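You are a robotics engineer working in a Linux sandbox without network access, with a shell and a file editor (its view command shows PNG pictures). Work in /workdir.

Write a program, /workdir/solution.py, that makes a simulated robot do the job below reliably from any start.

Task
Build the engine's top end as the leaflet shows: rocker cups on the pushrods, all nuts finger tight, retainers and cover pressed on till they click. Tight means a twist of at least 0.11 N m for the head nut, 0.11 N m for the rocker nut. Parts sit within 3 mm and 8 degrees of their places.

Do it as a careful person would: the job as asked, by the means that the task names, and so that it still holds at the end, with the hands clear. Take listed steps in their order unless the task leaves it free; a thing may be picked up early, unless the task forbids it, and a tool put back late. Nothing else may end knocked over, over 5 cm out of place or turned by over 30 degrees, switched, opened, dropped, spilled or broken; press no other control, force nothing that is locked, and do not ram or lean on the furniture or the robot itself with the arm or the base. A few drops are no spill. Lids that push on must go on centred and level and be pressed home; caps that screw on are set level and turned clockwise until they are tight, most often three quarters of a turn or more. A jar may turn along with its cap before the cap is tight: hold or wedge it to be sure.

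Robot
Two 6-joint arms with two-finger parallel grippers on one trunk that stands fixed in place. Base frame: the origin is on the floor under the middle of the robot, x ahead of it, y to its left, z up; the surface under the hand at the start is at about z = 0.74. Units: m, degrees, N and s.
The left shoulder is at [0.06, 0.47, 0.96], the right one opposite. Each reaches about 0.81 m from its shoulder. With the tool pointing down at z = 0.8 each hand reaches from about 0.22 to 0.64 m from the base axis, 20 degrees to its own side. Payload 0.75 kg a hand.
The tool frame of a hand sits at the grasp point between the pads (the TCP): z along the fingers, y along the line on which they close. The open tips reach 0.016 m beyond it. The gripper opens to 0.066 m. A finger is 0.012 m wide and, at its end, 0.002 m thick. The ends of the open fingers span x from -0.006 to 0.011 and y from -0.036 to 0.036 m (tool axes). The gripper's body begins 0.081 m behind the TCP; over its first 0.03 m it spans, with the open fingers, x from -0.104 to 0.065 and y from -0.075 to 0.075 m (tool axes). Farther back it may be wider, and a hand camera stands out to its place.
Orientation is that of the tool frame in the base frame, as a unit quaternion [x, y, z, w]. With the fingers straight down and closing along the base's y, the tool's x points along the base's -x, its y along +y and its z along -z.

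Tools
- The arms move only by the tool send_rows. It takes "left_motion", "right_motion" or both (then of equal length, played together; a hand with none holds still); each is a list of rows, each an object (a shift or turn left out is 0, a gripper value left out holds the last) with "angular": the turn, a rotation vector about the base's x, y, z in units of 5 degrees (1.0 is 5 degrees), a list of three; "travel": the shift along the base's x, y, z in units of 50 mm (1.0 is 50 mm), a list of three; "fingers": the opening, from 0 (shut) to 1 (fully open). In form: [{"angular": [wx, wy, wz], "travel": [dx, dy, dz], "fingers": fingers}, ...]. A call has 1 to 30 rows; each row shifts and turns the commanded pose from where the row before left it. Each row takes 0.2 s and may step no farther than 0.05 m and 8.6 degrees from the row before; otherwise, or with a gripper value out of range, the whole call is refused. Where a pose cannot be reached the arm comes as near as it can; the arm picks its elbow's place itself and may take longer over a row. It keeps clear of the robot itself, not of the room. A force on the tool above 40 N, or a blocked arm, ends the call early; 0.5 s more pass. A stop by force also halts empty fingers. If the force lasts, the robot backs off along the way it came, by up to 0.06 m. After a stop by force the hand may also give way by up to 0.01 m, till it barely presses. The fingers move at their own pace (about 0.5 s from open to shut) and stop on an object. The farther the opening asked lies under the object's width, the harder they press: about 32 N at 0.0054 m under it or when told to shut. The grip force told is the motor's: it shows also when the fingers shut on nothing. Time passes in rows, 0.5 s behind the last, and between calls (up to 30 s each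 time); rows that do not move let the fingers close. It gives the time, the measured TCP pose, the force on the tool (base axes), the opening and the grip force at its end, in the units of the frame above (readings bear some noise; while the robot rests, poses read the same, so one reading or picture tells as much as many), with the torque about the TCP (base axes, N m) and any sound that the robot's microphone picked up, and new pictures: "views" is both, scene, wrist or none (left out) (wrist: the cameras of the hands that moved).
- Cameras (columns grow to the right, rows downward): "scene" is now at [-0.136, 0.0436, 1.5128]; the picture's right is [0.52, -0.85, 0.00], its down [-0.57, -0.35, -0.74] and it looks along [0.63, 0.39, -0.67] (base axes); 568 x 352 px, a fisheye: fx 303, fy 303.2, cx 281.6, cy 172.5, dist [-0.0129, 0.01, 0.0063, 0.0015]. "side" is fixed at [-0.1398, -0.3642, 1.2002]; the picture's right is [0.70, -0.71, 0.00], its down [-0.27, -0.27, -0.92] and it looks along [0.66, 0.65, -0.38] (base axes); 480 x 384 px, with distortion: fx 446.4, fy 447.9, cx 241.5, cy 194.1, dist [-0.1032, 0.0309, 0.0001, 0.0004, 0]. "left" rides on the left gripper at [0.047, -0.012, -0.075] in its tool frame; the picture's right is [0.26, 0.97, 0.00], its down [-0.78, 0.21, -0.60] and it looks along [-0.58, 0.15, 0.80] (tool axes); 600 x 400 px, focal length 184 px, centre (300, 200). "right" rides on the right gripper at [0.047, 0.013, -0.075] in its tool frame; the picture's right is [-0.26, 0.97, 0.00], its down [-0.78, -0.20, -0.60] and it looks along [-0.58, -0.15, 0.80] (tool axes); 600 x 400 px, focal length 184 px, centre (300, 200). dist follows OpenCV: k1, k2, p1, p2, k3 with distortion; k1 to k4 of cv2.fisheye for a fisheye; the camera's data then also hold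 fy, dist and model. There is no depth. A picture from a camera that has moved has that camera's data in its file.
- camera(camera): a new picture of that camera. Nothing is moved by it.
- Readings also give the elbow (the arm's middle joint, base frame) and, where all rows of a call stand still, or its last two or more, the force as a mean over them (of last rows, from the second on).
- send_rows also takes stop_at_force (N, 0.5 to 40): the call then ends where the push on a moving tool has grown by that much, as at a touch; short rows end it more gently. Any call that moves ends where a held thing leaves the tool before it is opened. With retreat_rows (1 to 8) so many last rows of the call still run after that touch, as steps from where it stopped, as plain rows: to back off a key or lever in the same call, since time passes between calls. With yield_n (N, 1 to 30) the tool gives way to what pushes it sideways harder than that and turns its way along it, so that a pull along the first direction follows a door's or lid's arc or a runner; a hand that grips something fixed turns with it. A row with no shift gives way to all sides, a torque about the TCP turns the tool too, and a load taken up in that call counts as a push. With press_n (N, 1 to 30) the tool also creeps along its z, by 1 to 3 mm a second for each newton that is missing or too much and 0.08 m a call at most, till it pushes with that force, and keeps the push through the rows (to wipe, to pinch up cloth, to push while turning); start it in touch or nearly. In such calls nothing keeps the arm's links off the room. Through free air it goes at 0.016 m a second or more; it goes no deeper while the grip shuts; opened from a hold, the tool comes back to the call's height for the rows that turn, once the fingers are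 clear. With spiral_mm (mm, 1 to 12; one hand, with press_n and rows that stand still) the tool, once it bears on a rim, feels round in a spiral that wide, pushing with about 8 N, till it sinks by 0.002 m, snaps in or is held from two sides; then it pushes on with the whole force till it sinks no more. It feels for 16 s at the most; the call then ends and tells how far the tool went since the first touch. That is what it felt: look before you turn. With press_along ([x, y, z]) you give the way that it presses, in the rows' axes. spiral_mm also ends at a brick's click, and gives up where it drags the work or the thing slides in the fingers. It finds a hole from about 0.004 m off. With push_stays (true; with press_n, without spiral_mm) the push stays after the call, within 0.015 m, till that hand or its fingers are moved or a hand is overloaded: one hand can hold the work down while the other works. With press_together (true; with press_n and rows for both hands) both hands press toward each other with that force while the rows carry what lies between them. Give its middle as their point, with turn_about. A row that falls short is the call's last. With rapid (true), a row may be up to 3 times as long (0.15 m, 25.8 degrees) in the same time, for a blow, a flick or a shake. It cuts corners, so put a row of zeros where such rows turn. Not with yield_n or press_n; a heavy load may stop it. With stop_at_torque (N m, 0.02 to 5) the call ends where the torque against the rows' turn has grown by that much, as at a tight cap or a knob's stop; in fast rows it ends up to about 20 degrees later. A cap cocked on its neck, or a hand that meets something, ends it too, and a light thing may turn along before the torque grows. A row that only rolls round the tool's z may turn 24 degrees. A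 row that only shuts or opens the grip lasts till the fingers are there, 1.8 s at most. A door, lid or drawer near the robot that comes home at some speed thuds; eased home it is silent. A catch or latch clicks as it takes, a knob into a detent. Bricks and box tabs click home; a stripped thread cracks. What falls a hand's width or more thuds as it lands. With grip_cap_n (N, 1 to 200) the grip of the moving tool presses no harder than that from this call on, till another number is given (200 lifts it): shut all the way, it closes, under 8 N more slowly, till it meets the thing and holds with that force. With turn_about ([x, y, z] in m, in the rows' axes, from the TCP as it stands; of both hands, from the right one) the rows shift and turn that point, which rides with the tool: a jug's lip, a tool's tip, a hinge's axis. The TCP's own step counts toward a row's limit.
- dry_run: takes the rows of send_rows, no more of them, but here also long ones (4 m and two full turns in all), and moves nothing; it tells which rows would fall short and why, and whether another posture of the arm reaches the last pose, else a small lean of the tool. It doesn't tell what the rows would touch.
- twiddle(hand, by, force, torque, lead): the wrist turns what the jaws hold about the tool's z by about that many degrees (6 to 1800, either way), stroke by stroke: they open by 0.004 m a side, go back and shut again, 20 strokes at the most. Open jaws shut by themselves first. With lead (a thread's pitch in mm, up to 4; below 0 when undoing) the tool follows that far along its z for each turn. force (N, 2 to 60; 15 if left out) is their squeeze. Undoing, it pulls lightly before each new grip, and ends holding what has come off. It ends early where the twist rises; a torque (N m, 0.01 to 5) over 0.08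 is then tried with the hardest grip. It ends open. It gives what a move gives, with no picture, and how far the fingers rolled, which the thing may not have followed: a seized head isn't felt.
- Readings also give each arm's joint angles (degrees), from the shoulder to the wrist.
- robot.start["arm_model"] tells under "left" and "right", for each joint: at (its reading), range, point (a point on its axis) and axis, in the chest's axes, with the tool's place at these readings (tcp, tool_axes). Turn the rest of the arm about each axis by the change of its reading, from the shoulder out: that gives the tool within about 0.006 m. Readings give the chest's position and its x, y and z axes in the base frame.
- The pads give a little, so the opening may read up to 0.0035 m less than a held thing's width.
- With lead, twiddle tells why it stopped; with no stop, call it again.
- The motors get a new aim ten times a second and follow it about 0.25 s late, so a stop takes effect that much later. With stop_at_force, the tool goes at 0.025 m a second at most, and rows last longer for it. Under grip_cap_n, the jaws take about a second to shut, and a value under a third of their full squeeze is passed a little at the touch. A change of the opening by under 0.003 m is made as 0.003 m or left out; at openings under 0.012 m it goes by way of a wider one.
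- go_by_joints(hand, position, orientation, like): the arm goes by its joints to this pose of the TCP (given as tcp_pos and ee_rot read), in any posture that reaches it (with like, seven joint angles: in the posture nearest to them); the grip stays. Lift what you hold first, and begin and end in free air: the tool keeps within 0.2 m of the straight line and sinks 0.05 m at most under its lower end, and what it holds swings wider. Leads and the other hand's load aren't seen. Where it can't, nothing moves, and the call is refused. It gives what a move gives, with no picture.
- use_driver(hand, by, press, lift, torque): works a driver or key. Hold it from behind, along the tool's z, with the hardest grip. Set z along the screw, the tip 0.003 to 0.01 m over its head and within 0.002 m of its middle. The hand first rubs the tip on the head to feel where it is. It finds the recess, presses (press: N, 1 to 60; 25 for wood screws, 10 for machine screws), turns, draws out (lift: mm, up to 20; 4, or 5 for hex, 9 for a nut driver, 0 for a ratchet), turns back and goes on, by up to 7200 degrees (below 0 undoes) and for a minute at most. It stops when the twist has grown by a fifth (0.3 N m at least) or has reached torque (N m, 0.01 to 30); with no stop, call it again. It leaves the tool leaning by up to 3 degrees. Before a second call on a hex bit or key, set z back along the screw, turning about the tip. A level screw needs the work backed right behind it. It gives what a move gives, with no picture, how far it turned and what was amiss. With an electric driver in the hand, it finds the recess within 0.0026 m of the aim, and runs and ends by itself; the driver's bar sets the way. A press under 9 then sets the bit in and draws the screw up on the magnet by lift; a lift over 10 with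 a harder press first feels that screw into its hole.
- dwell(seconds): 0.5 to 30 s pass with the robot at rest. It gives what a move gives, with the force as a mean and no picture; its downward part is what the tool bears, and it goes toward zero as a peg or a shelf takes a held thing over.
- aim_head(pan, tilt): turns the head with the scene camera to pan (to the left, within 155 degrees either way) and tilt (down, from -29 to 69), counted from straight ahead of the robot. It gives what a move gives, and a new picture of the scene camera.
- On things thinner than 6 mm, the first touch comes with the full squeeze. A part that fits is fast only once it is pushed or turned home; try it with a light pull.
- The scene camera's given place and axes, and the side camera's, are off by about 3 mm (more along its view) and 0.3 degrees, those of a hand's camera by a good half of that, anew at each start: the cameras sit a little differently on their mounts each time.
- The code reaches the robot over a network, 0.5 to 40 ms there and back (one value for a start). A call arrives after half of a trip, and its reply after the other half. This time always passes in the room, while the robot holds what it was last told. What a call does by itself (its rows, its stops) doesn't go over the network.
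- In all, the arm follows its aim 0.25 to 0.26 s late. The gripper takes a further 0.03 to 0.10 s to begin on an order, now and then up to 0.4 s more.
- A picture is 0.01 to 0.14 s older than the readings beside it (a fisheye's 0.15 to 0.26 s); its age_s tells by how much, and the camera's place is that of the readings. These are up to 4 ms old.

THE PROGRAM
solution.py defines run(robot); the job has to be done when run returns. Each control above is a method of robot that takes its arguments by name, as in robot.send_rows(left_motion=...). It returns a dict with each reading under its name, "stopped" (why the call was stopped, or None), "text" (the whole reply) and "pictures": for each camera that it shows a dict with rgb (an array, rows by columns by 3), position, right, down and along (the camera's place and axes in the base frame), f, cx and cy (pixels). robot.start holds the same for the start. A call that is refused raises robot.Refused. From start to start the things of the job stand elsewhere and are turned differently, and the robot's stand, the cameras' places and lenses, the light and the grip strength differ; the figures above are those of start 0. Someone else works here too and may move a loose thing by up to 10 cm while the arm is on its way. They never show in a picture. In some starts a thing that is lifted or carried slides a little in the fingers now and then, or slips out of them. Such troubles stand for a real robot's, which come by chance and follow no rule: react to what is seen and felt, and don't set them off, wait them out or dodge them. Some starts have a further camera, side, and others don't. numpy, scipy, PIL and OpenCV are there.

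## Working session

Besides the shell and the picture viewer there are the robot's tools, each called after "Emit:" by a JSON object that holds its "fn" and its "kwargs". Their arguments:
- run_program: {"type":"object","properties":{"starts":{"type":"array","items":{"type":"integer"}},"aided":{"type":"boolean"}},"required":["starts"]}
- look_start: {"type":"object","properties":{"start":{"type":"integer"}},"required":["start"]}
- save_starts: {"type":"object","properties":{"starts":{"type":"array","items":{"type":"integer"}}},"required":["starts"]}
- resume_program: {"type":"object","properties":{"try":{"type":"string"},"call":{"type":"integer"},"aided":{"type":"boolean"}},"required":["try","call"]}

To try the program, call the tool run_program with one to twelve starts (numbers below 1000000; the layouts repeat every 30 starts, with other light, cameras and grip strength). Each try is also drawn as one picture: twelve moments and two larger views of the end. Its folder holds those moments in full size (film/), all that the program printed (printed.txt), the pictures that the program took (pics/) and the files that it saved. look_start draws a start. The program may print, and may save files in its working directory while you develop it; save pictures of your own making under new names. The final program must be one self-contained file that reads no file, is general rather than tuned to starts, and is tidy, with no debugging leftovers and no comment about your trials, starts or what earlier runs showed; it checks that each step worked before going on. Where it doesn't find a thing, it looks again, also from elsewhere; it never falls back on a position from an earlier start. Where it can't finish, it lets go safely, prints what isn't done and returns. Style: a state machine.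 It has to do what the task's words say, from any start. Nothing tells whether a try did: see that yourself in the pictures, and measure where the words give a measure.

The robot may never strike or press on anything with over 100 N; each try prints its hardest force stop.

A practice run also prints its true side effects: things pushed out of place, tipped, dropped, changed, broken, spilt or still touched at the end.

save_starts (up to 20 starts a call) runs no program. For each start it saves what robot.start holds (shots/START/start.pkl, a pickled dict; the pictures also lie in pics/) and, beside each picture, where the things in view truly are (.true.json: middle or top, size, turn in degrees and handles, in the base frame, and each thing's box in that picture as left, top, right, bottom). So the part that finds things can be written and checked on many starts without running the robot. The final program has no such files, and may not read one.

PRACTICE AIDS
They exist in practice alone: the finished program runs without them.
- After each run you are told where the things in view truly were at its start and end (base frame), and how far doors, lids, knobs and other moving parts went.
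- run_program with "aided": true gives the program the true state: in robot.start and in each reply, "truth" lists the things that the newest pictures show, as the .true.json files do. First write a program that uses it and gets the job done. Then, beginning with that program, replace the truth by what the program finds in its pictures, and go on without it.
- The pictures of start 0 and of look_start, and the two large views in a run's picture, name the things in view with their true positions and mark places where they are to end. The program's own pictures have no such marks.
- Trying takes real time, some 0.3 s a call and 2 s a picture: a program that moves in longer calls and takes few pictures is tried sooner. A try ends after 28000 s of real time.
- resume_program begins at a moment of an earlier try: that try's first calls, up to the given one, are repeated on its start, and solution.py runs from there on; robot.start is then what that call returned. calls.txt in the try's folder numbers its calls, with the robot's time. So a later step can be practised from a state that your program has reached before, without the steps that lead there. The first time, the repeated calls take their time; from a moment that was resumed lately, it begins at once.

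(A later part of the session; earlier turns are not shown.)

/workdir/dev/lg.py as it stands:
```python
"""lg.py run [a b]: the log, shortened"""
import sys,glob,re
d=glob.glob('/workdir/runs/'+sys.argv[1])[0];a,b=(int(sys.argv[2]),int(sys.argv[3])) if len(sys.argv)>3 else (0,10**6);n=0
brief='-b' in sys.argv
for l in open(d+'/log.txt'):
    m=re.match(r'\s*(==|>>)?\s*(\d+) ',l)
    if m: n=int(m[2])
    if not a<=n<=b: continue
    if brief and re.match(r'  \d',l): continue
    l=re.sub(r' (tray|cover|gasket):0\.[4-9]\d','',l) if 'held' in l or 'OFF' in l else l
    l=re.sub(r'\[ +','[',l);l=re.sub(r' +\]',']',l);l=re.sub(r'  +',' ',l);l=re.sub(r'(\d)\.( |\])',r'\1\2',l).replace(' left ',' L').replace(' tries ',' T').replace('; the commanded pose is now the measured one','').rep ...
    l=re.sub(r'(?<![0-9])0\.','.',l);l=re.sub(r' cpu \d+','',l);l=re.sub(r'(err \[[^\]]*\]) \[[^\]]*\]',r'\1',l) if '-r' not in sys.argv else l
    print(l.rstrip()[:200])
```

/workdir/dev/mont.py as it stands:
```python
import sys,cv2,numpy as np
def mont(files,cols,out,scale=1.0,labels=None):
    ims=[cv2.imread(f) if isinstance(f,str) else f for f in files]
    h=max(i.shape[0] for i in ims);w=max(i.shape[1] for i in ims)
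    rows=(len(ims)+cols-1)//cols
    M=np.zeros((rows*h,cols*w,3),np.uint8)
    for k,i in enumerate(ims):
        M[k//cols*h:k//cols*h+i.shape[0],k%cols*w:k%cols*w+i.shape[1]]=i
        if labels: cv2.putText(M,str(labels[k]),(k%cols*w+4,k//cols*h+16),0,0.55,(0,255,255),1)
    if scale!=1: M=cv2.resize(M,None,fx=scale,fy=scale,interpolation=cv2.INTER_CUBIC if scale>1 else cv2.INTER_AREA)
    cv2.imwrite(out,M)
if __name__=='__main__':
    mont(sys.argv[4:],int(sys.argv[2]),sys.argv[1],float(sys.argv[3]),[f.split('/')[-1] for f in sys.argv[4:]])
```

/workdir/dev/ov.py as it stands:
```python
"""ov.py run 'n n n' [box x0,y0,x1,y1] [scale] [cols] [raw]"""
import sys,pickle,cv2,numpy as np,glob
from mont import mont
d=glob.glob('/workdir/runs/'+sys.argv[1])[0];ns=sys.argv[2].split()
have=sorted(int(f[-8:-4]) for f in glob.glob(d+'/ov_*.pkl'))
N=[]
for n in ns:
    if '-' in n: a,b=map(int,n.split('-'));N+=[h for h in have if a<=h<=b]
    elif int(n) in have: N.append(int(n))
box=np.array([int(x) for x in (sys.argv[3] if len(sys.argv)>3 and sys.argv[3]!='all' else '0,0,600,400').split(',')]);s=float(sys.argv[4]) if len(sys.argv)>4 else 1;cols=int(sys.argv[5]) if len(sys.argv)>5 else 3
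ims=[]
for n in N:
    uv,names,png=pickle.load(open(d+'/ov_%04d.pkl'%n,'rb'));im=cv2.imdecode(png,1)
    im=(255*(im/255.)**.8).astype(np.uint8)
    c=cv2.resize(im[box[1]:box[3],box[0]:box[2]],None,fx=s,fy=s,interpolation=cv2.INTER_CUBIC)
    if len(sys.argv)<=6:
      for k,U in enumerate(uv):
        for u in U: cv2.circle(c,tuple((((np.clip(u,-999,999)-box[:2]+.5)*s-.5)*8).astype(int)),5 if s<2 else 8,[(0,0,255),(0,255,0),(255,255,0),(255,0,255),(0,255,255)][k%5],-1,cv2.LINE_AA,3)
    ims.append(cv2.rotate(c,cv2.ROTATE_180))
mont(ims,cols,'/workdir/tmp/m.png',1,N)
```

Emit:
{"fn": "run_program", "kwargs": {"starts": [60,61,62,63,64,65,66,67], "aided": true}}

```text
start 60: the program ran to its end; ended at 1386 s after 579 calls; force stops 0; side effects: none; picture: runs/037_start60/film.png
truly, at the start (base frame, m): locating dowel middle [0.566, 0.089, 0.76], turned -111.0 degrees; locating dowel middle [0.548, 0.042, 0.76], turned -111.0 degrees; copper head gasket middle [0.355, 0.532, 0.755], turned -76.0 degrees; cylinder head middle [0.53, 0.536, 0.784], turned -76.0 degrees; valve spring middle [0.51, 0.11, 0.761], turned -111.0 degrees; engine pushrod middle [0.522, -0.023, 0.805], turned -111.0 degrees; rocker arm middle [0.444, 0.018, 0.757], turned -111.0 degrees; valve spring middle [0.492, 0.064, 0.761], turned -111.0 degrees; engine pushrod middle [0.503, -0.075, 0.805], turned -111.0 degrees; rocker arm middle [0.427, -0.024, 0.757], turned -111.0 degrees; head nut middle [0.398, 0.153, 0.761], turned -111.0 degrees; head nut middle [0.377, 0.099, 0.761], turned -111.0 degrees; head nut middle [0.356, 0.045, 0.761], turned -111.0 degrees; head nut middle [0.335, -0.009, 0.761], turned -111.0 degrees; spring retainer middle [0.454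, 0.132, 0.754], turned -111.0 degrees; rocker nut middle [0.439, -0.074, 0.757], turned -111.0 degrees
truly, at the end (base frame, m): locating dowel middle [0.445, 0.394, 0.824], turned -80.0 degrees; locating dowel middle [0.445, 0.286, 0.824], turned -68.0 degrees; copper head gasket middle [0.456, 0.339, 0.823], turned -90.0 degrees; cylinder head middle [0.451, 0.34, 0.868], turned -91.0 degrees; valve spring middle [0.432, 0.361, 0.871], turned -91.0 degrees; engine pushrod middle [0.481, 0.361, 0.841], turned -57.0 degrees; rocker arm middle [0.457, 0.361, 0.9], turned -92.0 degrees; valve spring middle [0.431, 0.319, 0.871], turned -82.0 degrees; engine pushrod middle [0.481, 0.32, 0.841], turned 166.0 degrees; rocker arm middle [0.457, 0.319, 0.9], turned -92.0 degrees; head nut middle [0.412, 0.394, 0.865], turned -86.0 degrees; head nut middle [0.498, 0.286, 0.865], turned -92.0 degrees; head nut middle [0.412, 0.286, 0.865], turned -110.0 degrees; head nut middle [0.498, 0.394, 0.865], turned -85.0 degrees; spring retainer middle [0.432, 0.361, 0.886], turned -90.0 degrees; rocker nut middle [0.455, 0.319, 0.912], turned -101.0 degrees
The top end is built.

start 61: the program ran to its end; ended at 1409 s after 578 calls; force stops 0; side effects: none; picture: runs/037_start61/film.png
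truly, at the start (base frame, m): locating dowel middle [0.576, 0.067, 0.76], turned -116.0 degrees; locating dowel middle [0.554, 0.022, 0.76], turned -116.0 degrees; copper head gasket middle [0.357, 0.589, 0.755], turned -86.0 degrees; cylinder head middle [0.526, 0.541, 0.784], turned -101.0 degrees; valve spring middle [0.522, 0.093, 0.761], turned -116.0 degrees; engine pushrod middle [0.523, -0.041, 0.805], turned -116.0 degrees; rocker arm middle [0.448, 0.007, 0.757], turned -116.0 degrees; valve spring middle [0.5, 0.049, 0.761], turned -116.0 degrees; engine pushrod middle [0.499, -0.09, 0.805], turned -116.0 degrees; rocker arm middle [0.429, -0.034, 0.757], turned -116.0 degrees; head nut middle [0.414, 0.146, 0.761], turned -116.0 degrees; head nut middle [0.389, 0.094, 0.761], turned -116.0 degrees; head nut middle [0.363, 0.042, 0.761], turned -116.0 degrees; head nut middle [0.338, -0.01, 0.761], turned -116.0 degrees; spring retainer middle [0.468, 0.12, 0.754], turned -116.0 degrees; rocker nut middle [0.436, -0.084, 0.757], turned -116.0 degrees
truly, at the end (base frame, m): locating dowel middle [0.445, 0.394, 0.824], turned -80.0 degrees; locating dowel middle [0.445, 0.286, 0.824], turned -70.0 degrees; copper head gasket middle [0.456, 0.339, 0.823], turned -90.0 degrees; cylinder head middle [0.451, 0.34, 0.868], turned -90.0 degrees; valve spring middle [0.431, 0.361, 0.871], turned -90.0 degrees; engine pushrod middle [0.482, 0.361, 0.841], turned -70.0 degrees; rocker arm middle [0.457, 0.36, 0.9], turned -92.0 degrees; valve spring middle [0.431, 0.318, 0.871], turned -43.0 degrees; engine pushrod middle [0.482, 0.319, 0.841], turned 171.0 degrees; rocker arm middle [0.456, 0.318, 0.9], turned -91.0 degrees; head nut middle [0.412, 0.394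, 0.865], turned -89.0 degrees; head nut middle [0.498, 0.286, 0.865], turned -93.0 degrees; head nut middle [0.412, 0.286, 0.865], turned -111.0 degrees; head nut middle [0.498, 0.394, 0.865], turned -86.0 degrees; spring retainer middle [0.431, 0.361, 0.886], turned -100.0 degrees; rocker nut middle [0.455, 0.319, 0.912], turned -97.0 degrees
The top end is built.

start 62: the program ran to its end; ended at 1289 s after 563 calls; force stops 0; side effects: wj pushrod is still touched; picture: runs/037_start62/film.png
truly, at the start (base frame, m): locating dowel middle [0.512, 0.155, 0.76], turned -108.0 degrees; locating dowel middle [0.496, 0.108, 0.76], turned -108.0 degrees; copper head gasket middle [0.33, 0.576, 0.755], turned -113.0 degrees; cylinder head middle [0.505, 0.534, 0.784], turned -65.0 degrees; valve spring middle [0.455, 0.174, 0.761], turned -108.0 degrees; engine pushrod middle [0.474, 0.041, 0.805], turned -108.0 degrees; rocker arm middle [0.394, 0.078, 0.757], turned -108.0 degrees; valve spring middle [0.439, 0.127, 0.761], turned -108.0 degrees; engine pushrod middle [0.457, -0.011, 0.805], turned -108.0 degrees; rocker arm middle [0.38, 0.036, 0.757], turned -108.0 degrees; head nut middle [0.341, 0.211, 0.761], turned -108.0 degrees; head nut middle [0.323, 0.156, 0.761], turned -108.0 degrees; head nut middle [0.305, 0.101, 0.761], turned -108.0 degrees; head nut middle [0.287, 0.046, 0.761], turned -108.0 degrees; spring retainer middle [0.398, 0.193, 0.754], turned -108.0 degrees; rocker nut middle [0.393, -0.013, 0.757], turned -108.0 degrees
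truly, at the end (base frame, m): locating dowel middle [0.445, 0.394, 0.824], turned -82.0 degrees; locating dowel middle [0.445, 0.286, 0.824], turned -39.0 degrees; copper head gasket middle [0.455, 0.339, 0.823], turned -90.0 degrees; cylinder head middle [0.451, 0.34, 0.868], turned -90.0 degrees; valve spring middle [0.431, 0.36, 0.871], turned -120.0 degrees; engine pushrod middle [0.48, 0.36, 0.841], turned -59.0 degrees; rocker arm middle [0.394, 0.078, 0.757], turned -108.0 degrees; valve spring middle [0.431, 0.318, 0.871], turned -79.0 degrees; engine pushrod middle [0.452, -0.011, 0.838], turned -105.0 degrees; rocker arm middle [0.38, 0.036, 0.757], turned -108.0 degrees; head nut middle [0.412, 0.394, 0.865], turned -32.0 degrees; head nut middle [0.498, 0.286, 0.865], turned -111.0 degrees; head nut middle [0.412, 0.286, 0.865], turned -111.0 degrees; head nut middle [0.498, 0.394, 0.865], turned -88.0 degrees; spring retainer middle [0.431, 0.361, 0.886], turned 171.0 degrees; rocker nut middle [0.393, -0.013, 0.757], turned -108.0 degrees
insert: the retainer has swung round in the fingers
insert: the pushrod does not go home
insert: the pushrod does not go home
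carry: the hand does not fit where the pushrod goes
carry: the hand does not fit where the pushrod goes
insert: the pushrod does not find its hole
carry: the hand does not fit where the pushrod goes
carry: the hand does not fit where the pushrod goes
carry: the hand does not fit where the pushrod goes
carry: the hand does not fit where the pushrod goes
carry: the hand does not fit where the pushrod goes
give_up: a pose is out of reach
Not done: pushrod, rocker, rocker, rocker nut, rocker nut, cover

start 63: the program ran to its end; ended at 1452 s after 496 calls; force stops 0; side effects: none; picture: runs/037_start63/film.png
truly, at the start (base frame, m): locating dowel middle [0.547, 0.152, 0.76], turned -83.0 degrees; locating dowel middle [0.553, 0.103, 0.76], turned -83.0 degrees; copper head gasket middle [0.433, 0.564, 0.755], turned -105.0 degrees; cylinder head middle [0.593, 0.566, 0.784], turned -87.0 degrees; valve spring middle [0.488, 0.145, 0.761], turned -83.0 degrees; engine pushrod middle [0.561, 0.033, 0.805], turned -83.0 degrees; rocker arm middle [0.473, 0.032, 0.757], turned -83.0 degrees; valve spring middle [0.494, 0.095, 0.761], turned -83.0 degrees; engine pushrod middle [0.568, -0.022, 0.805], turned -83.0 degrees; rocker arm middle [0.478, -0.012, 0.757], turned -83.0 degrees; head nut middle [0.368, 0.131, 0.761], turned -83.0 degrees; head nut middle [0.375, 0.073, 0.761], turned -83.0 degrees; head nut middle [0.382, 0.016, 0.761], turned -83.0 degrees; head nut middle [0.389, -0.042, 0.761], turned -83.0 degrees; spring retainer middle [0.428, 0.138, 0.754], turned -83.0 degrees; rocker nut middle [0.511, -0.051, 0.757], turned -83.0 degrees
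truly, at the end (base frame, m): locating dowel middle [0.495, 0.394, 0.824], turned -70.0 degrees; locating dowel middle [0.495, 0.286, 0.824], turned -60.0 degrees; copper head gasket middle [0.505, 0.34, 0.823], turned -90.0 degrees; cylinder head middle [0.502, 0.34, 0.868], turned -90.0 degrees; valve spring middle [0.483, 0.361, 0.871], turned -40.0 degrees; engine pushrod middle [0.532, 0.361, 0.841], turned -50.0 degrees; rocker arm middle [0.507, 0.361, 0.9], turned -90.0 degrees; valve spring middle [0.483, 0.319, 0.871], turned -59.0 degrees; engine pushrod middle [0.532, 0.32, 0.841], turned -150.0 degrees; rocker arm middle [0.484, 0.039, 0.758], turned -2.0 degrees; head nut middle [0.462, 0.394, 0.865], turned -88.0 degrees; head nut middle [0.548, 0.286, 0.865], turned -94.0 degrees; head nut middle [0.462, 0.286, 0.865], turned -49.0 degrees; head nut middle [0.548, 0.394, 0.865], turned -28.0 degrees; spring retainer middle [0.482, 0.361, 0.886], turned -50.0 degrees; rocker nut middle [0.511, -0.05, 0.757], turned -83.0 degrees
grasp: a pose is out of reach
carry: the rocker has left the fingers
DROP rocker at 460 t 1098.8 [526.9  85.9 849.9] [ -1.2   1.2 -85.4] home [476.7 -10.3 751.9] [ -0.1  -0.3 -82.9] [([0.507, 0.361, 0.9], [0.016, 0.064, 0.015], -90.0), ([0.484, 0.039, 0.758], [0.016, 0.064, 0.015], -2.0)]
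search: the rocker is nowhere to be seen
Not done: rocker, rocker nut, rocker nut, cover

start 64: the program ran to its end; ended at 1380 s after 597 calls; force stops 0; side effects: none; picture: runs/037_start64/film.png
truly, at the start (base frame, m): locating dowel middle [0.513, 0.194, 0.76], turned -93.0 degrees; locating dowel middle [0.51, 0.144, 0.76], turned -93.0 degrees; copper head gasket middle [0.322, 0.485, 0.755], turned -121.0 degrees; cylinder head middle [0.529, 0.512, 0.784], turned -83.0 degrees; valve spring middle [0.453, 0.197, 0.761], turned -93.0 degrees; engine pushrod middle [0.507, 0.075, 0.805], turned -93.0 degrees; rocker arm middle [0.419, 0.089, 0.757], turned -93.0 degrees; valve spring middle [0.45, 0.147, 0.761], turned -93.0 degrees; engine pushrod middle [0.504, 0.02, 0.805], turned -93.0 degrees; rocker arm middle [0.417, 0.044, 0.757], turned -93.0 degrees; head nut middle [0.333, 0.204, 0.761], turned -93.0 degrees; head nut middle [0.33, 0.146, 0.761], turned -93.0 degrees; head nut middle [0.327, 0.088, 0.761], turned -93.0 degrees; head nut middle [0.324, 0.03, 0.761], turned -93.0 degrees; spring retainer middle [0.393, 0.2, 0.754], turned -93.0 degrees; rocker nut middle [0.443, 0.001, 0.757], turned -93.0 degrees
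truly, at the end (base frame, m): locating dowel middle [0.445, 0.394, 0.824], turned -100.0 degrees; locating dowel middle [0.445, 0.286, 0.824], turned -62.0 degrees; copper head gasket middle [0.455, 0.34, 0.823], turned -89.0 degrees; cylinder head middle [0.452, 0.34, 0.868], turned -91.0 degrees; valve spring middle [0.432, 0.361, 0.871], turned -123.0 degrees; engine pushrod middle [0.481, 0.36, 0.841], turned -60.0 degrees; rocker arm middle [0.458, 0.361, 0.9], turned -91.0 degrees; valve spring middle [0.432, 0.318, 0.871], turned -71.0 degrees; engine pushrod middle [0.481, 0.318, 0.841], turned -61.0 degrees; rocker arm middle [0.458, 0.318, 0.9], turned -92.0 degrees; head nut middle [0.412, 0.394, 0.865], turned -90.0 degrees; head nut middle [0.498, 0.286, 0.865], turned -92.0 degrees; head nut middle [0.412, 0.286, 0.865], turned -107.0 degrees; head nut middle [0.498, 0.394, 0.865], turned -90.0 degrees; spring retainer middle [0.432, 0.361, 0.886], turned 165.0 degrees; rocker nut middle [0.456, 0.318, 0.912], turned -102.0 degrees
The top end is built.

start 65: the program ran to its end; ended at 1381 s after 521 calls; force stops 0; side effects: none; picture: runs/037_start65/film.png
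truly, at the start (base frame, m): locating dowel middle [0.536, 0.134, 0.76], turned -110.0 degrees; locating dowel middle [0.519, 0.087, 0.76], turned -110.0 degrees; copper head gasket middle [0.295, 0.498, 0.755], turned -93.0 degrees; cylinder head middle [0.499, 0.54, 0.784], turned -83.0 degrees; valve spring middle [0.479, 0.154, 0.761], turned -110.0 degrees; engine pushrod middle [0.495, 0.021, 0.805], turned -110.0 degrees; rocker arm middle [0.415, 0.06, 0.757], turned -110.0 degrees; valve spring middle [0.462, 0.107, 0.761], turned -110.0 degrees; engine pushrod middle [0.477, -0.031, 0.805], turned -110.0 degrees; rocker arm middle [0.4, 0.018, 0.757], turned -110.0 degrees; head nut middle [0.366, 0.194, 0.761], turned -110.0 degrees; head nut middle [0.347, 0.14, 0.761], turned -110.0 degrees; head nut middle [0.327, 0.085, 0.761], turned -110.0 degrees; head nut middle [0.307, 0.031, 0.761], turned -110.0 degrees; spring retainer middle [0.423, 0.174, 0.754], turned -110.0 degrees; rocker nut middle [0.413, -0.032, 0.757], turned -110.0 degrees
truly, at the end (base frame, m): locating dowel middle [0.445, 0.394, 0.824], turned -90.0 degrees; locating dowel middle [0.445, 0.286, 0.824], turned -54.0 degrees; copper head gasket middle [0.456, 0.34, 0.823], turned -90.0 degrees; cylinder head middle [0.451, 0.341, 0.868], turned -90.0 degrees; valve spring middle [0.432, 0.362, 0.871], turned -90.0 degrees; engine pushrod middle [0.482, 0.362, 0.841], turned -59.0 degrees; rocker arm middle [0.457, 0.361, 0.9], turned -90.0 degrees; valve spring middle [0.432, 0.32, 0.871], turned -74.0 degrees; engine pushrod middle [0.482, 0.32, 0.841], turned -58.0 degrees; rocker arm middle [0.457, 0.319, 0.9], turned -90.0 degrees; head nut middle [0.412, 0.394,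 0.865], turned -31.0 degrees; head nut middle [0.498, 0.286, 0.865], turned -103.0 degrees; head nut middle [0.412, 0.286, 0.865], turned -110.0 degrees; head nut middle [0.498, 0.394, 0.865], turned -90.0 degrees; spring retainer middle [0.431, 0.362, 0.886], turned -113.0 degrees; rocker nut middle [0.412, -0.031, 0.757], turned -109.0 degrees
carry: the retainer has left the fingers
DROP retainer at 337 t 831.7 [364.9 176.4 879.5] [   0.2    0.5 -109.3] home [360.8 180.5 749.9] [   0.    -0.1 -109.2] [([0.368, 0.18, 0.754], [0.02, 0.019, 0.008], -132.0)]
carry: the rocker nut has left the fingers
DROP rocker nut at 462 t 1102.6 [343.7   1.3 922.3] [  -0.1    0.5 -109.8] home [352.  -11.5 750.2] [   0.    -0.2 -109.4] [([0.412, 0.394, 0.865], [0.017, 0.017, 0.022], -31.0), ([0.498, 0.286, 0.865], [0.017, 0.017, 0.022], -103.0), ([0.412, 0.286, 0.865], [0.017, 0.017, 0.022], -110.0), ([0.498, 0.394, 0.865], [0.017, 0.017, 0.022], -90.0), ([0.412, -0.031, 0.757], [0.016, 0.014, 0.014], -109.0)]
search: the rocker nut is nowhere to be seen
search: the rocker nut is nowhere to be seen
search: the rocker nut is nowhere to be seen
search: the rocker nut is nowhere to be seen
Not done: rocker nut, rocker nut, cover

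start 66: the program ran to its end; ended at 1369 s after 569 calls; force stops 0; side effects: none; picture: runs/037_start66/film.png
truly, at the start (base frame, m): locating dowel middle [0.557, 0.115, 0.76], turned -110.0 degrees; locating dowel middle [0.541, 0.068, 0.76], turned -110.0 degrees; copper head gasket middle [0.325, 0.543, 0.755], turned -105.0 degrees; cylinder head middle [0.494, 0.54, 0.784], turned -111.0 degrees; valve spring middle [0.501, 0.135, 0.761], turned -110.0 degrees; engine pushrod middle [0.517, 0.002, 0.805], turned -110.0 degrees; rocker arm middle [0.438, 0.041, 0.757], turned -110.0 degrees; valve spring middle [0.484, 0.088, 0.761], turned -110.0 degrees; engine pushrod middle [0.499, -0.05, 0.805], turned -110.0 degrees; rocker arm middle [0.423, -0.002, 0.757], turned -110.0 degrees; head nut middle [0.388, 0.175, 0.761], turned -110.0 degrees; head nut middle [0.368, 0.121, 0.761], turned -110.0 degrees; head nut middle [0.349, 0.066, 0.761], turned -110.0 degrees; head nut middle [0.33, 0.011, 0.761], turned -110.0 degrees; spring retainer middle [0.444, 0.155, 0.754], turned -110.0 degrees; rocker nut middle [0.435, -0.051, 0.757], turned -110.0 degrees
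truly, at the end (base frame, m): locating dowel middle [0.445, 0.394, 0.824], turned -79.0 degrees; locating dowel middle [0.445, 0.286, 0.824], turned -69.0 degrees; copper head gasket middle [0.456, 0.34, 0.823], turned -90.0 degrees; cylinder head middle [0.451, 0.341, 0.868], turned -90.0 degrees; valve spring middle [0.431, 0.361, 0.871], turned -90.0 degrees; engine pushrod middle [0.481, 0.361, 0.841], turned -58.0 degrees; rocker arm middle [0.457, 0.361, 0.9], turned -91.0 degrees; valve spring middle [0.431, 0.319, 0.871], turned -80.0 degrees; engine pushrod middle [0.481, 0.32, 0.841], turned -53.0 degrees; rocker arm middle [0.458, 0.319, 0.9], turned -86.0 degrees; head nut middle [0.412, 0.394, 0.865], turned -31.0 degrees; head nut middle [0.498, 0.286, 0.865], turned -93.0 degrees; head nut middle [0.412, 0.286, 0.865], turned -110.0 degrees; head nut middle [0.498, 0.394, 0.865], turned -84.0 degrees; spring retainer middle [0.431, 0.361, 0.886], turned -89.0 degrees; rocker nut middle [0.455, 0.32, 0.912], turned -103.0 degrees
lift: the head nut has left the fingers
DROP head nut at 232 t 590.2 [326.9  12.1 780.1] [   0.3   -0.1 -109.8] home [326.8  11.8 751.4] [  -0.2   -0.2 -109.7] [([0.412, 0.394, 0.865], [0.017, 0.017, 0.022], -32.0), ([0.498, 0.286, 0.865], [0.017, 0.017, 0.022], -93.0), ([0.412, 0.286, 0.865], [0.017, 0.017, 0.022], -111.0), ([0.33, 0.011, 0.761], [0.017, 0.017, 0.022], -110.0), ([0.435, -0.051, 0.757], [0.016, 0.014, 0.014], -110.0)]
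The top end is built.

start 67: the program ran to its end; ended at 1358 s after 566 calls; force stops 0; side effects: none; picture: runs/037_start67/film.png
truly, at the start (base frame, m): locating dowel middle [0.533, 0.158, 0.76], turned -99.0 degrees; locating dowel middle [0.526, 0.109, 0.76], turned -99.0 degrees; copper head gasket middle [0.311, 0.476, 0.755], turned -107.0 degrees; cylinder head middle [0.518, 0.572, 0.784], turned -63.0 degrees; valve spring middle [0.474, 0.167, 0.761], turned -99.0 degrees; engine pushrod middle [0.515, 0.039, 0.805], turned -99.0 degrees; rocker arm middle [0.43, 0.063, 0.757], turned -99.0 degrees; valve spring middle [0.467, 0.118, 0.761], turned -99.0 degrees; engine pushrod middle [0.507, -0.015, 0.805], turned -99.0 degrees; rocker arm middle [0.423, 0.018, 0.757], turned -99.0 degrees; head nut middle [0.355, 0.185, 0.761], turned -99.0 degrees; head nut middle [0.347, 0.128, 0.761], turned -99.0 degrees; head nut middle [0.338, 0.07, 0.761], turned -99.0 degrees; head nut middle [0.329, 0.013, 0.761], turned -99.0 degrees; spring retainer middle [0.415, 0.176, 0.754], turned -99.0 degrees; rocker nut middle [0.444, -0.028, 0.757], turned -99.0 degrees
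truly, at the end (base frame, m): locating dowel middle [0.445, 0.394, 0.824], turned -69.0 degrees; locating dowel middle [0.445, 0.286, 0.824], turned -52.0 degrees; copper head gasket middle [0.456, 0.339, 0.823], turned -90.0 degrees; cylinder head middle [0.451, 0.34, 0.868], turned -90.0 degrees; valve spring middle [0.431, 0.361, 0.871], turned -99.0 degrees; engine pushrod middle [0.481, 0.361, 0.841], turned -58.0 degrees; rocker arm middle [0.457, 0.361, 0.9], turned -90.0 degrees; valve spring middle [0.431, 0.319, 0.871], turned -73.0 degrees; engine pushrod middle [0.48, 0.318, 0.841], turned -52.0 degrees; rocker arm middle [0.456, 0.319, 0.9], turned -91.0 degrees; head nut middle [0.412, 0.394, 0.865], turned -89.0 degrees; head nut middle [0.498, 0.286, 0.865], turned -91.0 degrees; head nut middle [0.412, 0.286, 0.865], turned -50.0 degrees; head nut middle [0.498, 0.394, 0.865], turned -89.0 degrees; spring retainer middle [0.431, 0.361, 0.886], turned -126.0 degrees; rocker nut middle [0.455, 0.319, 0.912], turned -117.0 degrees
The top end is built.
```

```bash
cd /workdir; python3 dev/lg.py 037_start65 458 470; echo; python3 dev/lg.py 037_start65 335 346 | cut -c1-150;  echo; python3 dev/lg.py 037_start63 452 480 | cut -c1-170
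```

```text
 458 t1097 fingers F[3 -3 0] gap 12.9/33N
== 458 lift rocker nut L3 T0
 459 t1099 line err [-.1 .3 -1.8] F[0 -1 -2] gap 13.2/33N rockern:.62 held [1.1 0 20.6] 0
== 459 carry rocker nut L3 T0
 >> 460 heard: thud | stopped in row 8 (left hand): the held thing Lthe tool
!! carry: the rocker nut has Lthe fingers
!! DROP rocker nut at 462 t 1102.6 [343.7 1.3 922.3] [-.1 .5 -109.8] home [352 -11.5 750.2] [0 -.2 -109.4] [([.412, .394, .865], [.017, .017, .022], -31.0), ([.498, .286, .865], [.017, .017, .022], -1
== 462 recover rocker nut L3 T1
 464 t1104 fingers F[2 -2 0] gap 66.1/0N block:.75 tray:.65 rockern:.19
== 464 search rocker nut L3 T1
 nearby .33 [311.1 38.2 750] [0 -0 -109.9]
 465 t1108 travel err [-1.6 -.4 .4] F[3 -5 0] gap 66.1/0N tray:.69 rockern:.08
 nearby .30 [312.7 39.4 750] [0 -0 -109.6]
 466 t1113 travel err [.8 .8 -.2] F[-1 4 0] gap 66.1/0N tray:.73 rockern:.26
 nearby .28 [312.9 39.2 750] [0 -0 -109.4]
 468 t1123 travel err [-1.3 -.8 2.8] F[0 0 -2] gap 66.1/0N tray:.75 rockern:.10
 nearby .33 [312.3 39.1 750] [-0 -0 -108.2]
 470 t1136 travel err [.1 -.5 -1.7] F[0 1 0] gap 66.1/0N block:.55 tray:.73 head:.43 rockern:.28
 nearby .34 [312 38.5 750] [0 0 -109.1]

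 >> 335 stopped in row 6 (left hand): the held thing Lthe tool
!! carry: the retainer has Lthe fingers
!! DROP retainer at 337 t 831.7 [364.9 176.4 879.5] [.2 .5 -109.3] home [360.8 180.5 749.9] [0 -.1 -109.2] [([.368, .18, .754], [.02, .019, .008], -13
== 337 recover retainer L9 T2
 339 t834 fingers F[-1 -1 0] gap 66.1/0N block:.66 tray:.73 head:.47 retaine:.14
== 339 search retainer L9 T2
== 339 approach retainer L9 T3
 340 t836 travel err [.3 -.5 1.4] F[1 0 2] gap 31.9/0N block:.61 tray:.78 retaine:.86
 grip yaw -36 tilt 0 rake 0 [45 28 102 -2 48 10] [363.3 178.7 749.8] [-.1 .2 -109.2]
== 340 grasp retainer L9 T3
 341 t838 line err [.4 .6 .7] F[1 -1 2] gap 31.9/0N block:.63 tray:.70 retaine:.88
 342 t840 line err [0 -0 -.3] F[0 0 0] gap 31.9/0N block:.65 tray:.71 retaine:.84
 343 t841 fingers F[1 -1 9] gap 19.0/33N
== 343 lift retainer L9 T3
 344 t843 line err [-.1 -.2 -.8] F[0 0 -2] gap 19.0/33N block:.70 retaine:.79 held [3.7 0 17.5] 0
== 344 carry retainer L9 T3
 345 t849 travel err [-.4 -1.8 -.4] F[0 0 1] gap 19.0/34N block:.72 head:.70 retaine:.46 held [3.8 .1 17.4] 0 OFF [1.7 -.5 31.4] [-.3 .3 -.1]
== 345 insert retainer L9 T3
 346 t852 line err [-.1 -.3 -1.1] F[0 -1 1] gap 19.0/33N block:.71 head:.64 retaine:.56 held [3.8 .1 17.3] 0 OFF [.3 -.2 11.7] [0 .2 .1]

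 452 t1086 line err [.3 .2 -1.7] F[1 -1 -2] gap 24.5/0N tray:.70 rocker:.66
== 452 approach rocker L4 T1
 453 t1088 travel err [1.3 .5 .1] F[3 -6 -2] gap 24.5/0N block:.72 tray:.75 rocker:.68
 grip yaw 90 tilt 40 rake 0 [61 59 49 -42 61 86] [476.7 -10.2 751.9] [-.2 -.3 -82.8]
== 453 grasp rocker L4 T1
 454 t1090 line err [.6 .7 .2] F[-2 3 1] gap 24.5/0N tray:.67 rocker:.55
 455 t1092 line err [-.4 -.2 -.4] F[-3 6 0] gap 24.5/0N tray:.65 rocker:.52
 456 t1093 fingers F[-3 3 0] gap 14.5/32N
== 456 lift rocker L4 T1
 457 t1095 line err [-.9 -.9 -.6] F[4 -5 -2] gap 14.5/34N rocker:.47 held [7.4 -.1 18.1] 39
== 457 carry rocker L4 T1
 >> 458 stopped in row 8 (left hand): the held thing Lthe tool
!! carry: the rocker has Lthe fingers
!! DROP rocker at 460 t 1098.8 [526.9 85.9 849.9] [-1.2 1.2 -85.4] home [476.7 -10.3 751.9] [-.1 -.3 -82.9] [([.507, .361, .9], [.016, .064, .015], -90.0), ([.484, .039, 
== 460 recover rocker L4 T2
 462 t1101 fingers F[0 0 0] gap 66.0/0N block:.76 tray:.73 rocker:.25
== 462 search rocker L4 T2
 nearby .32 [585.5 91.6 740] [-0 -0 -175.3]
 463 t1119 travel err [-1.5 .5 -.4] F[-5 4 0] gap 66.0/0N block:.68 tray:.68 rocker:.20
 nearby .42 [481.6 39.3 750] [-0 -0 -95.9]
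 464 t1136 travel err [.9 1 1.6] F[4 -3 -1] gap 66.0/0N block:.64 tray:.75 rocker:.18
 nearby .38 [481.9 41.2 750] [-0 -0 -91.4]
 466 t1158 travel err [-.5 -1.7 -1.8] F[0 0 0] gap 66.0/0N tray:.64 rocker:.23
 nearby .40 [481.8 39 750] [-0 0 -93.2]
 468 t1182 travel err [.1 1.3 1.1] F[0 0 0] gap 66.0/0N block:.53 tray:.71 head:.48 rocker:.21
 nearby .39 [485.1 40.4 750] [0 -0 -92.8]
 471 t1212 travel err [.9 .1 -.6] F[-2 1 0] gap 66.0/0N block:.83 tray:.66 rocker:.20
 nearby .44 [483 41.3 750] [-0 -0 -87.6]
!! search: the rocker is nowhere to be seen
== 471 recover rocker L4 T4
 473 t1227 fingers F[3 -1 -1] gap 26.0/0N
 474 t1228 line err [.8 -.6 -.3] F[6 -4 0] gap 26.0/0N block:.77 tray:.63 head:.63 rocker:.22
== 474 approach rocker L4 T4
 476 t1238 travel err [2.3 .1 .1] F[2 -2 1] gap 26.0/0N block:.68 tray:.76 head:.56 rocker:.22
 grip yaw 90 tilt 12 rake 0 [43 54 32 -10 85 47] [527.6 85.6 850.8] [-1.1 1 -85.4]
== 476 search rocker L4 T4
 nearby .00
 477 t1256 travel err [.5 -.3 1.5] F[-2 2 0] gap 66.0/0N block:.69 tray:.68 rocker:.21
 nearby .40 [481.7 42 750] [0 -0 -87.8]
 478 t1273 travel err [1.5 .3 -.4] F[5 -5 0] gap 66.0/0N block:.65 tray:.76 rocker:.21
 nearby .39 [481.9 41 750] [-0 -0 -91.5]
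 480 t1293 travel err [-.9 -1.3 -.9] F[-3 4 0] gap 66.0/0N tray:.62 rocker:.24
 nearby .39 [481.9 38.5 750] [-0 0 -92.9]
```

View /workdir/runs/037_start65/film.png

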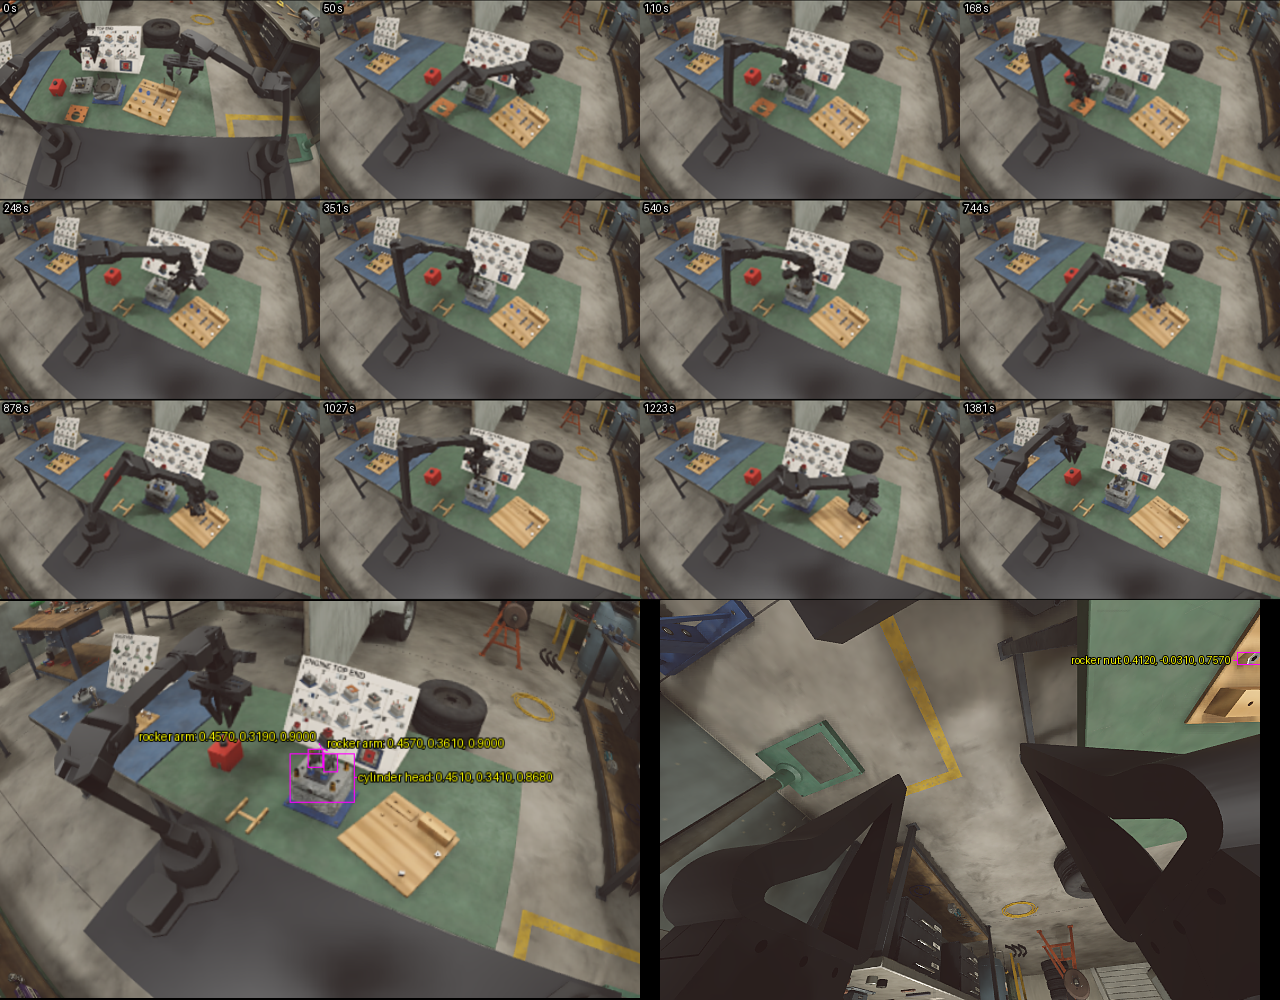

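```bash
cd /workdir/dev; python3 ov.py 037_start65 "464 465 466 470" all 1.6 2 raw; cp ../tmp/m.png ../tmp/m1.png; python3 ov.py 037_start63 "457 463 464 466" all 1.6 2 raw
```

```text
(no output)
```

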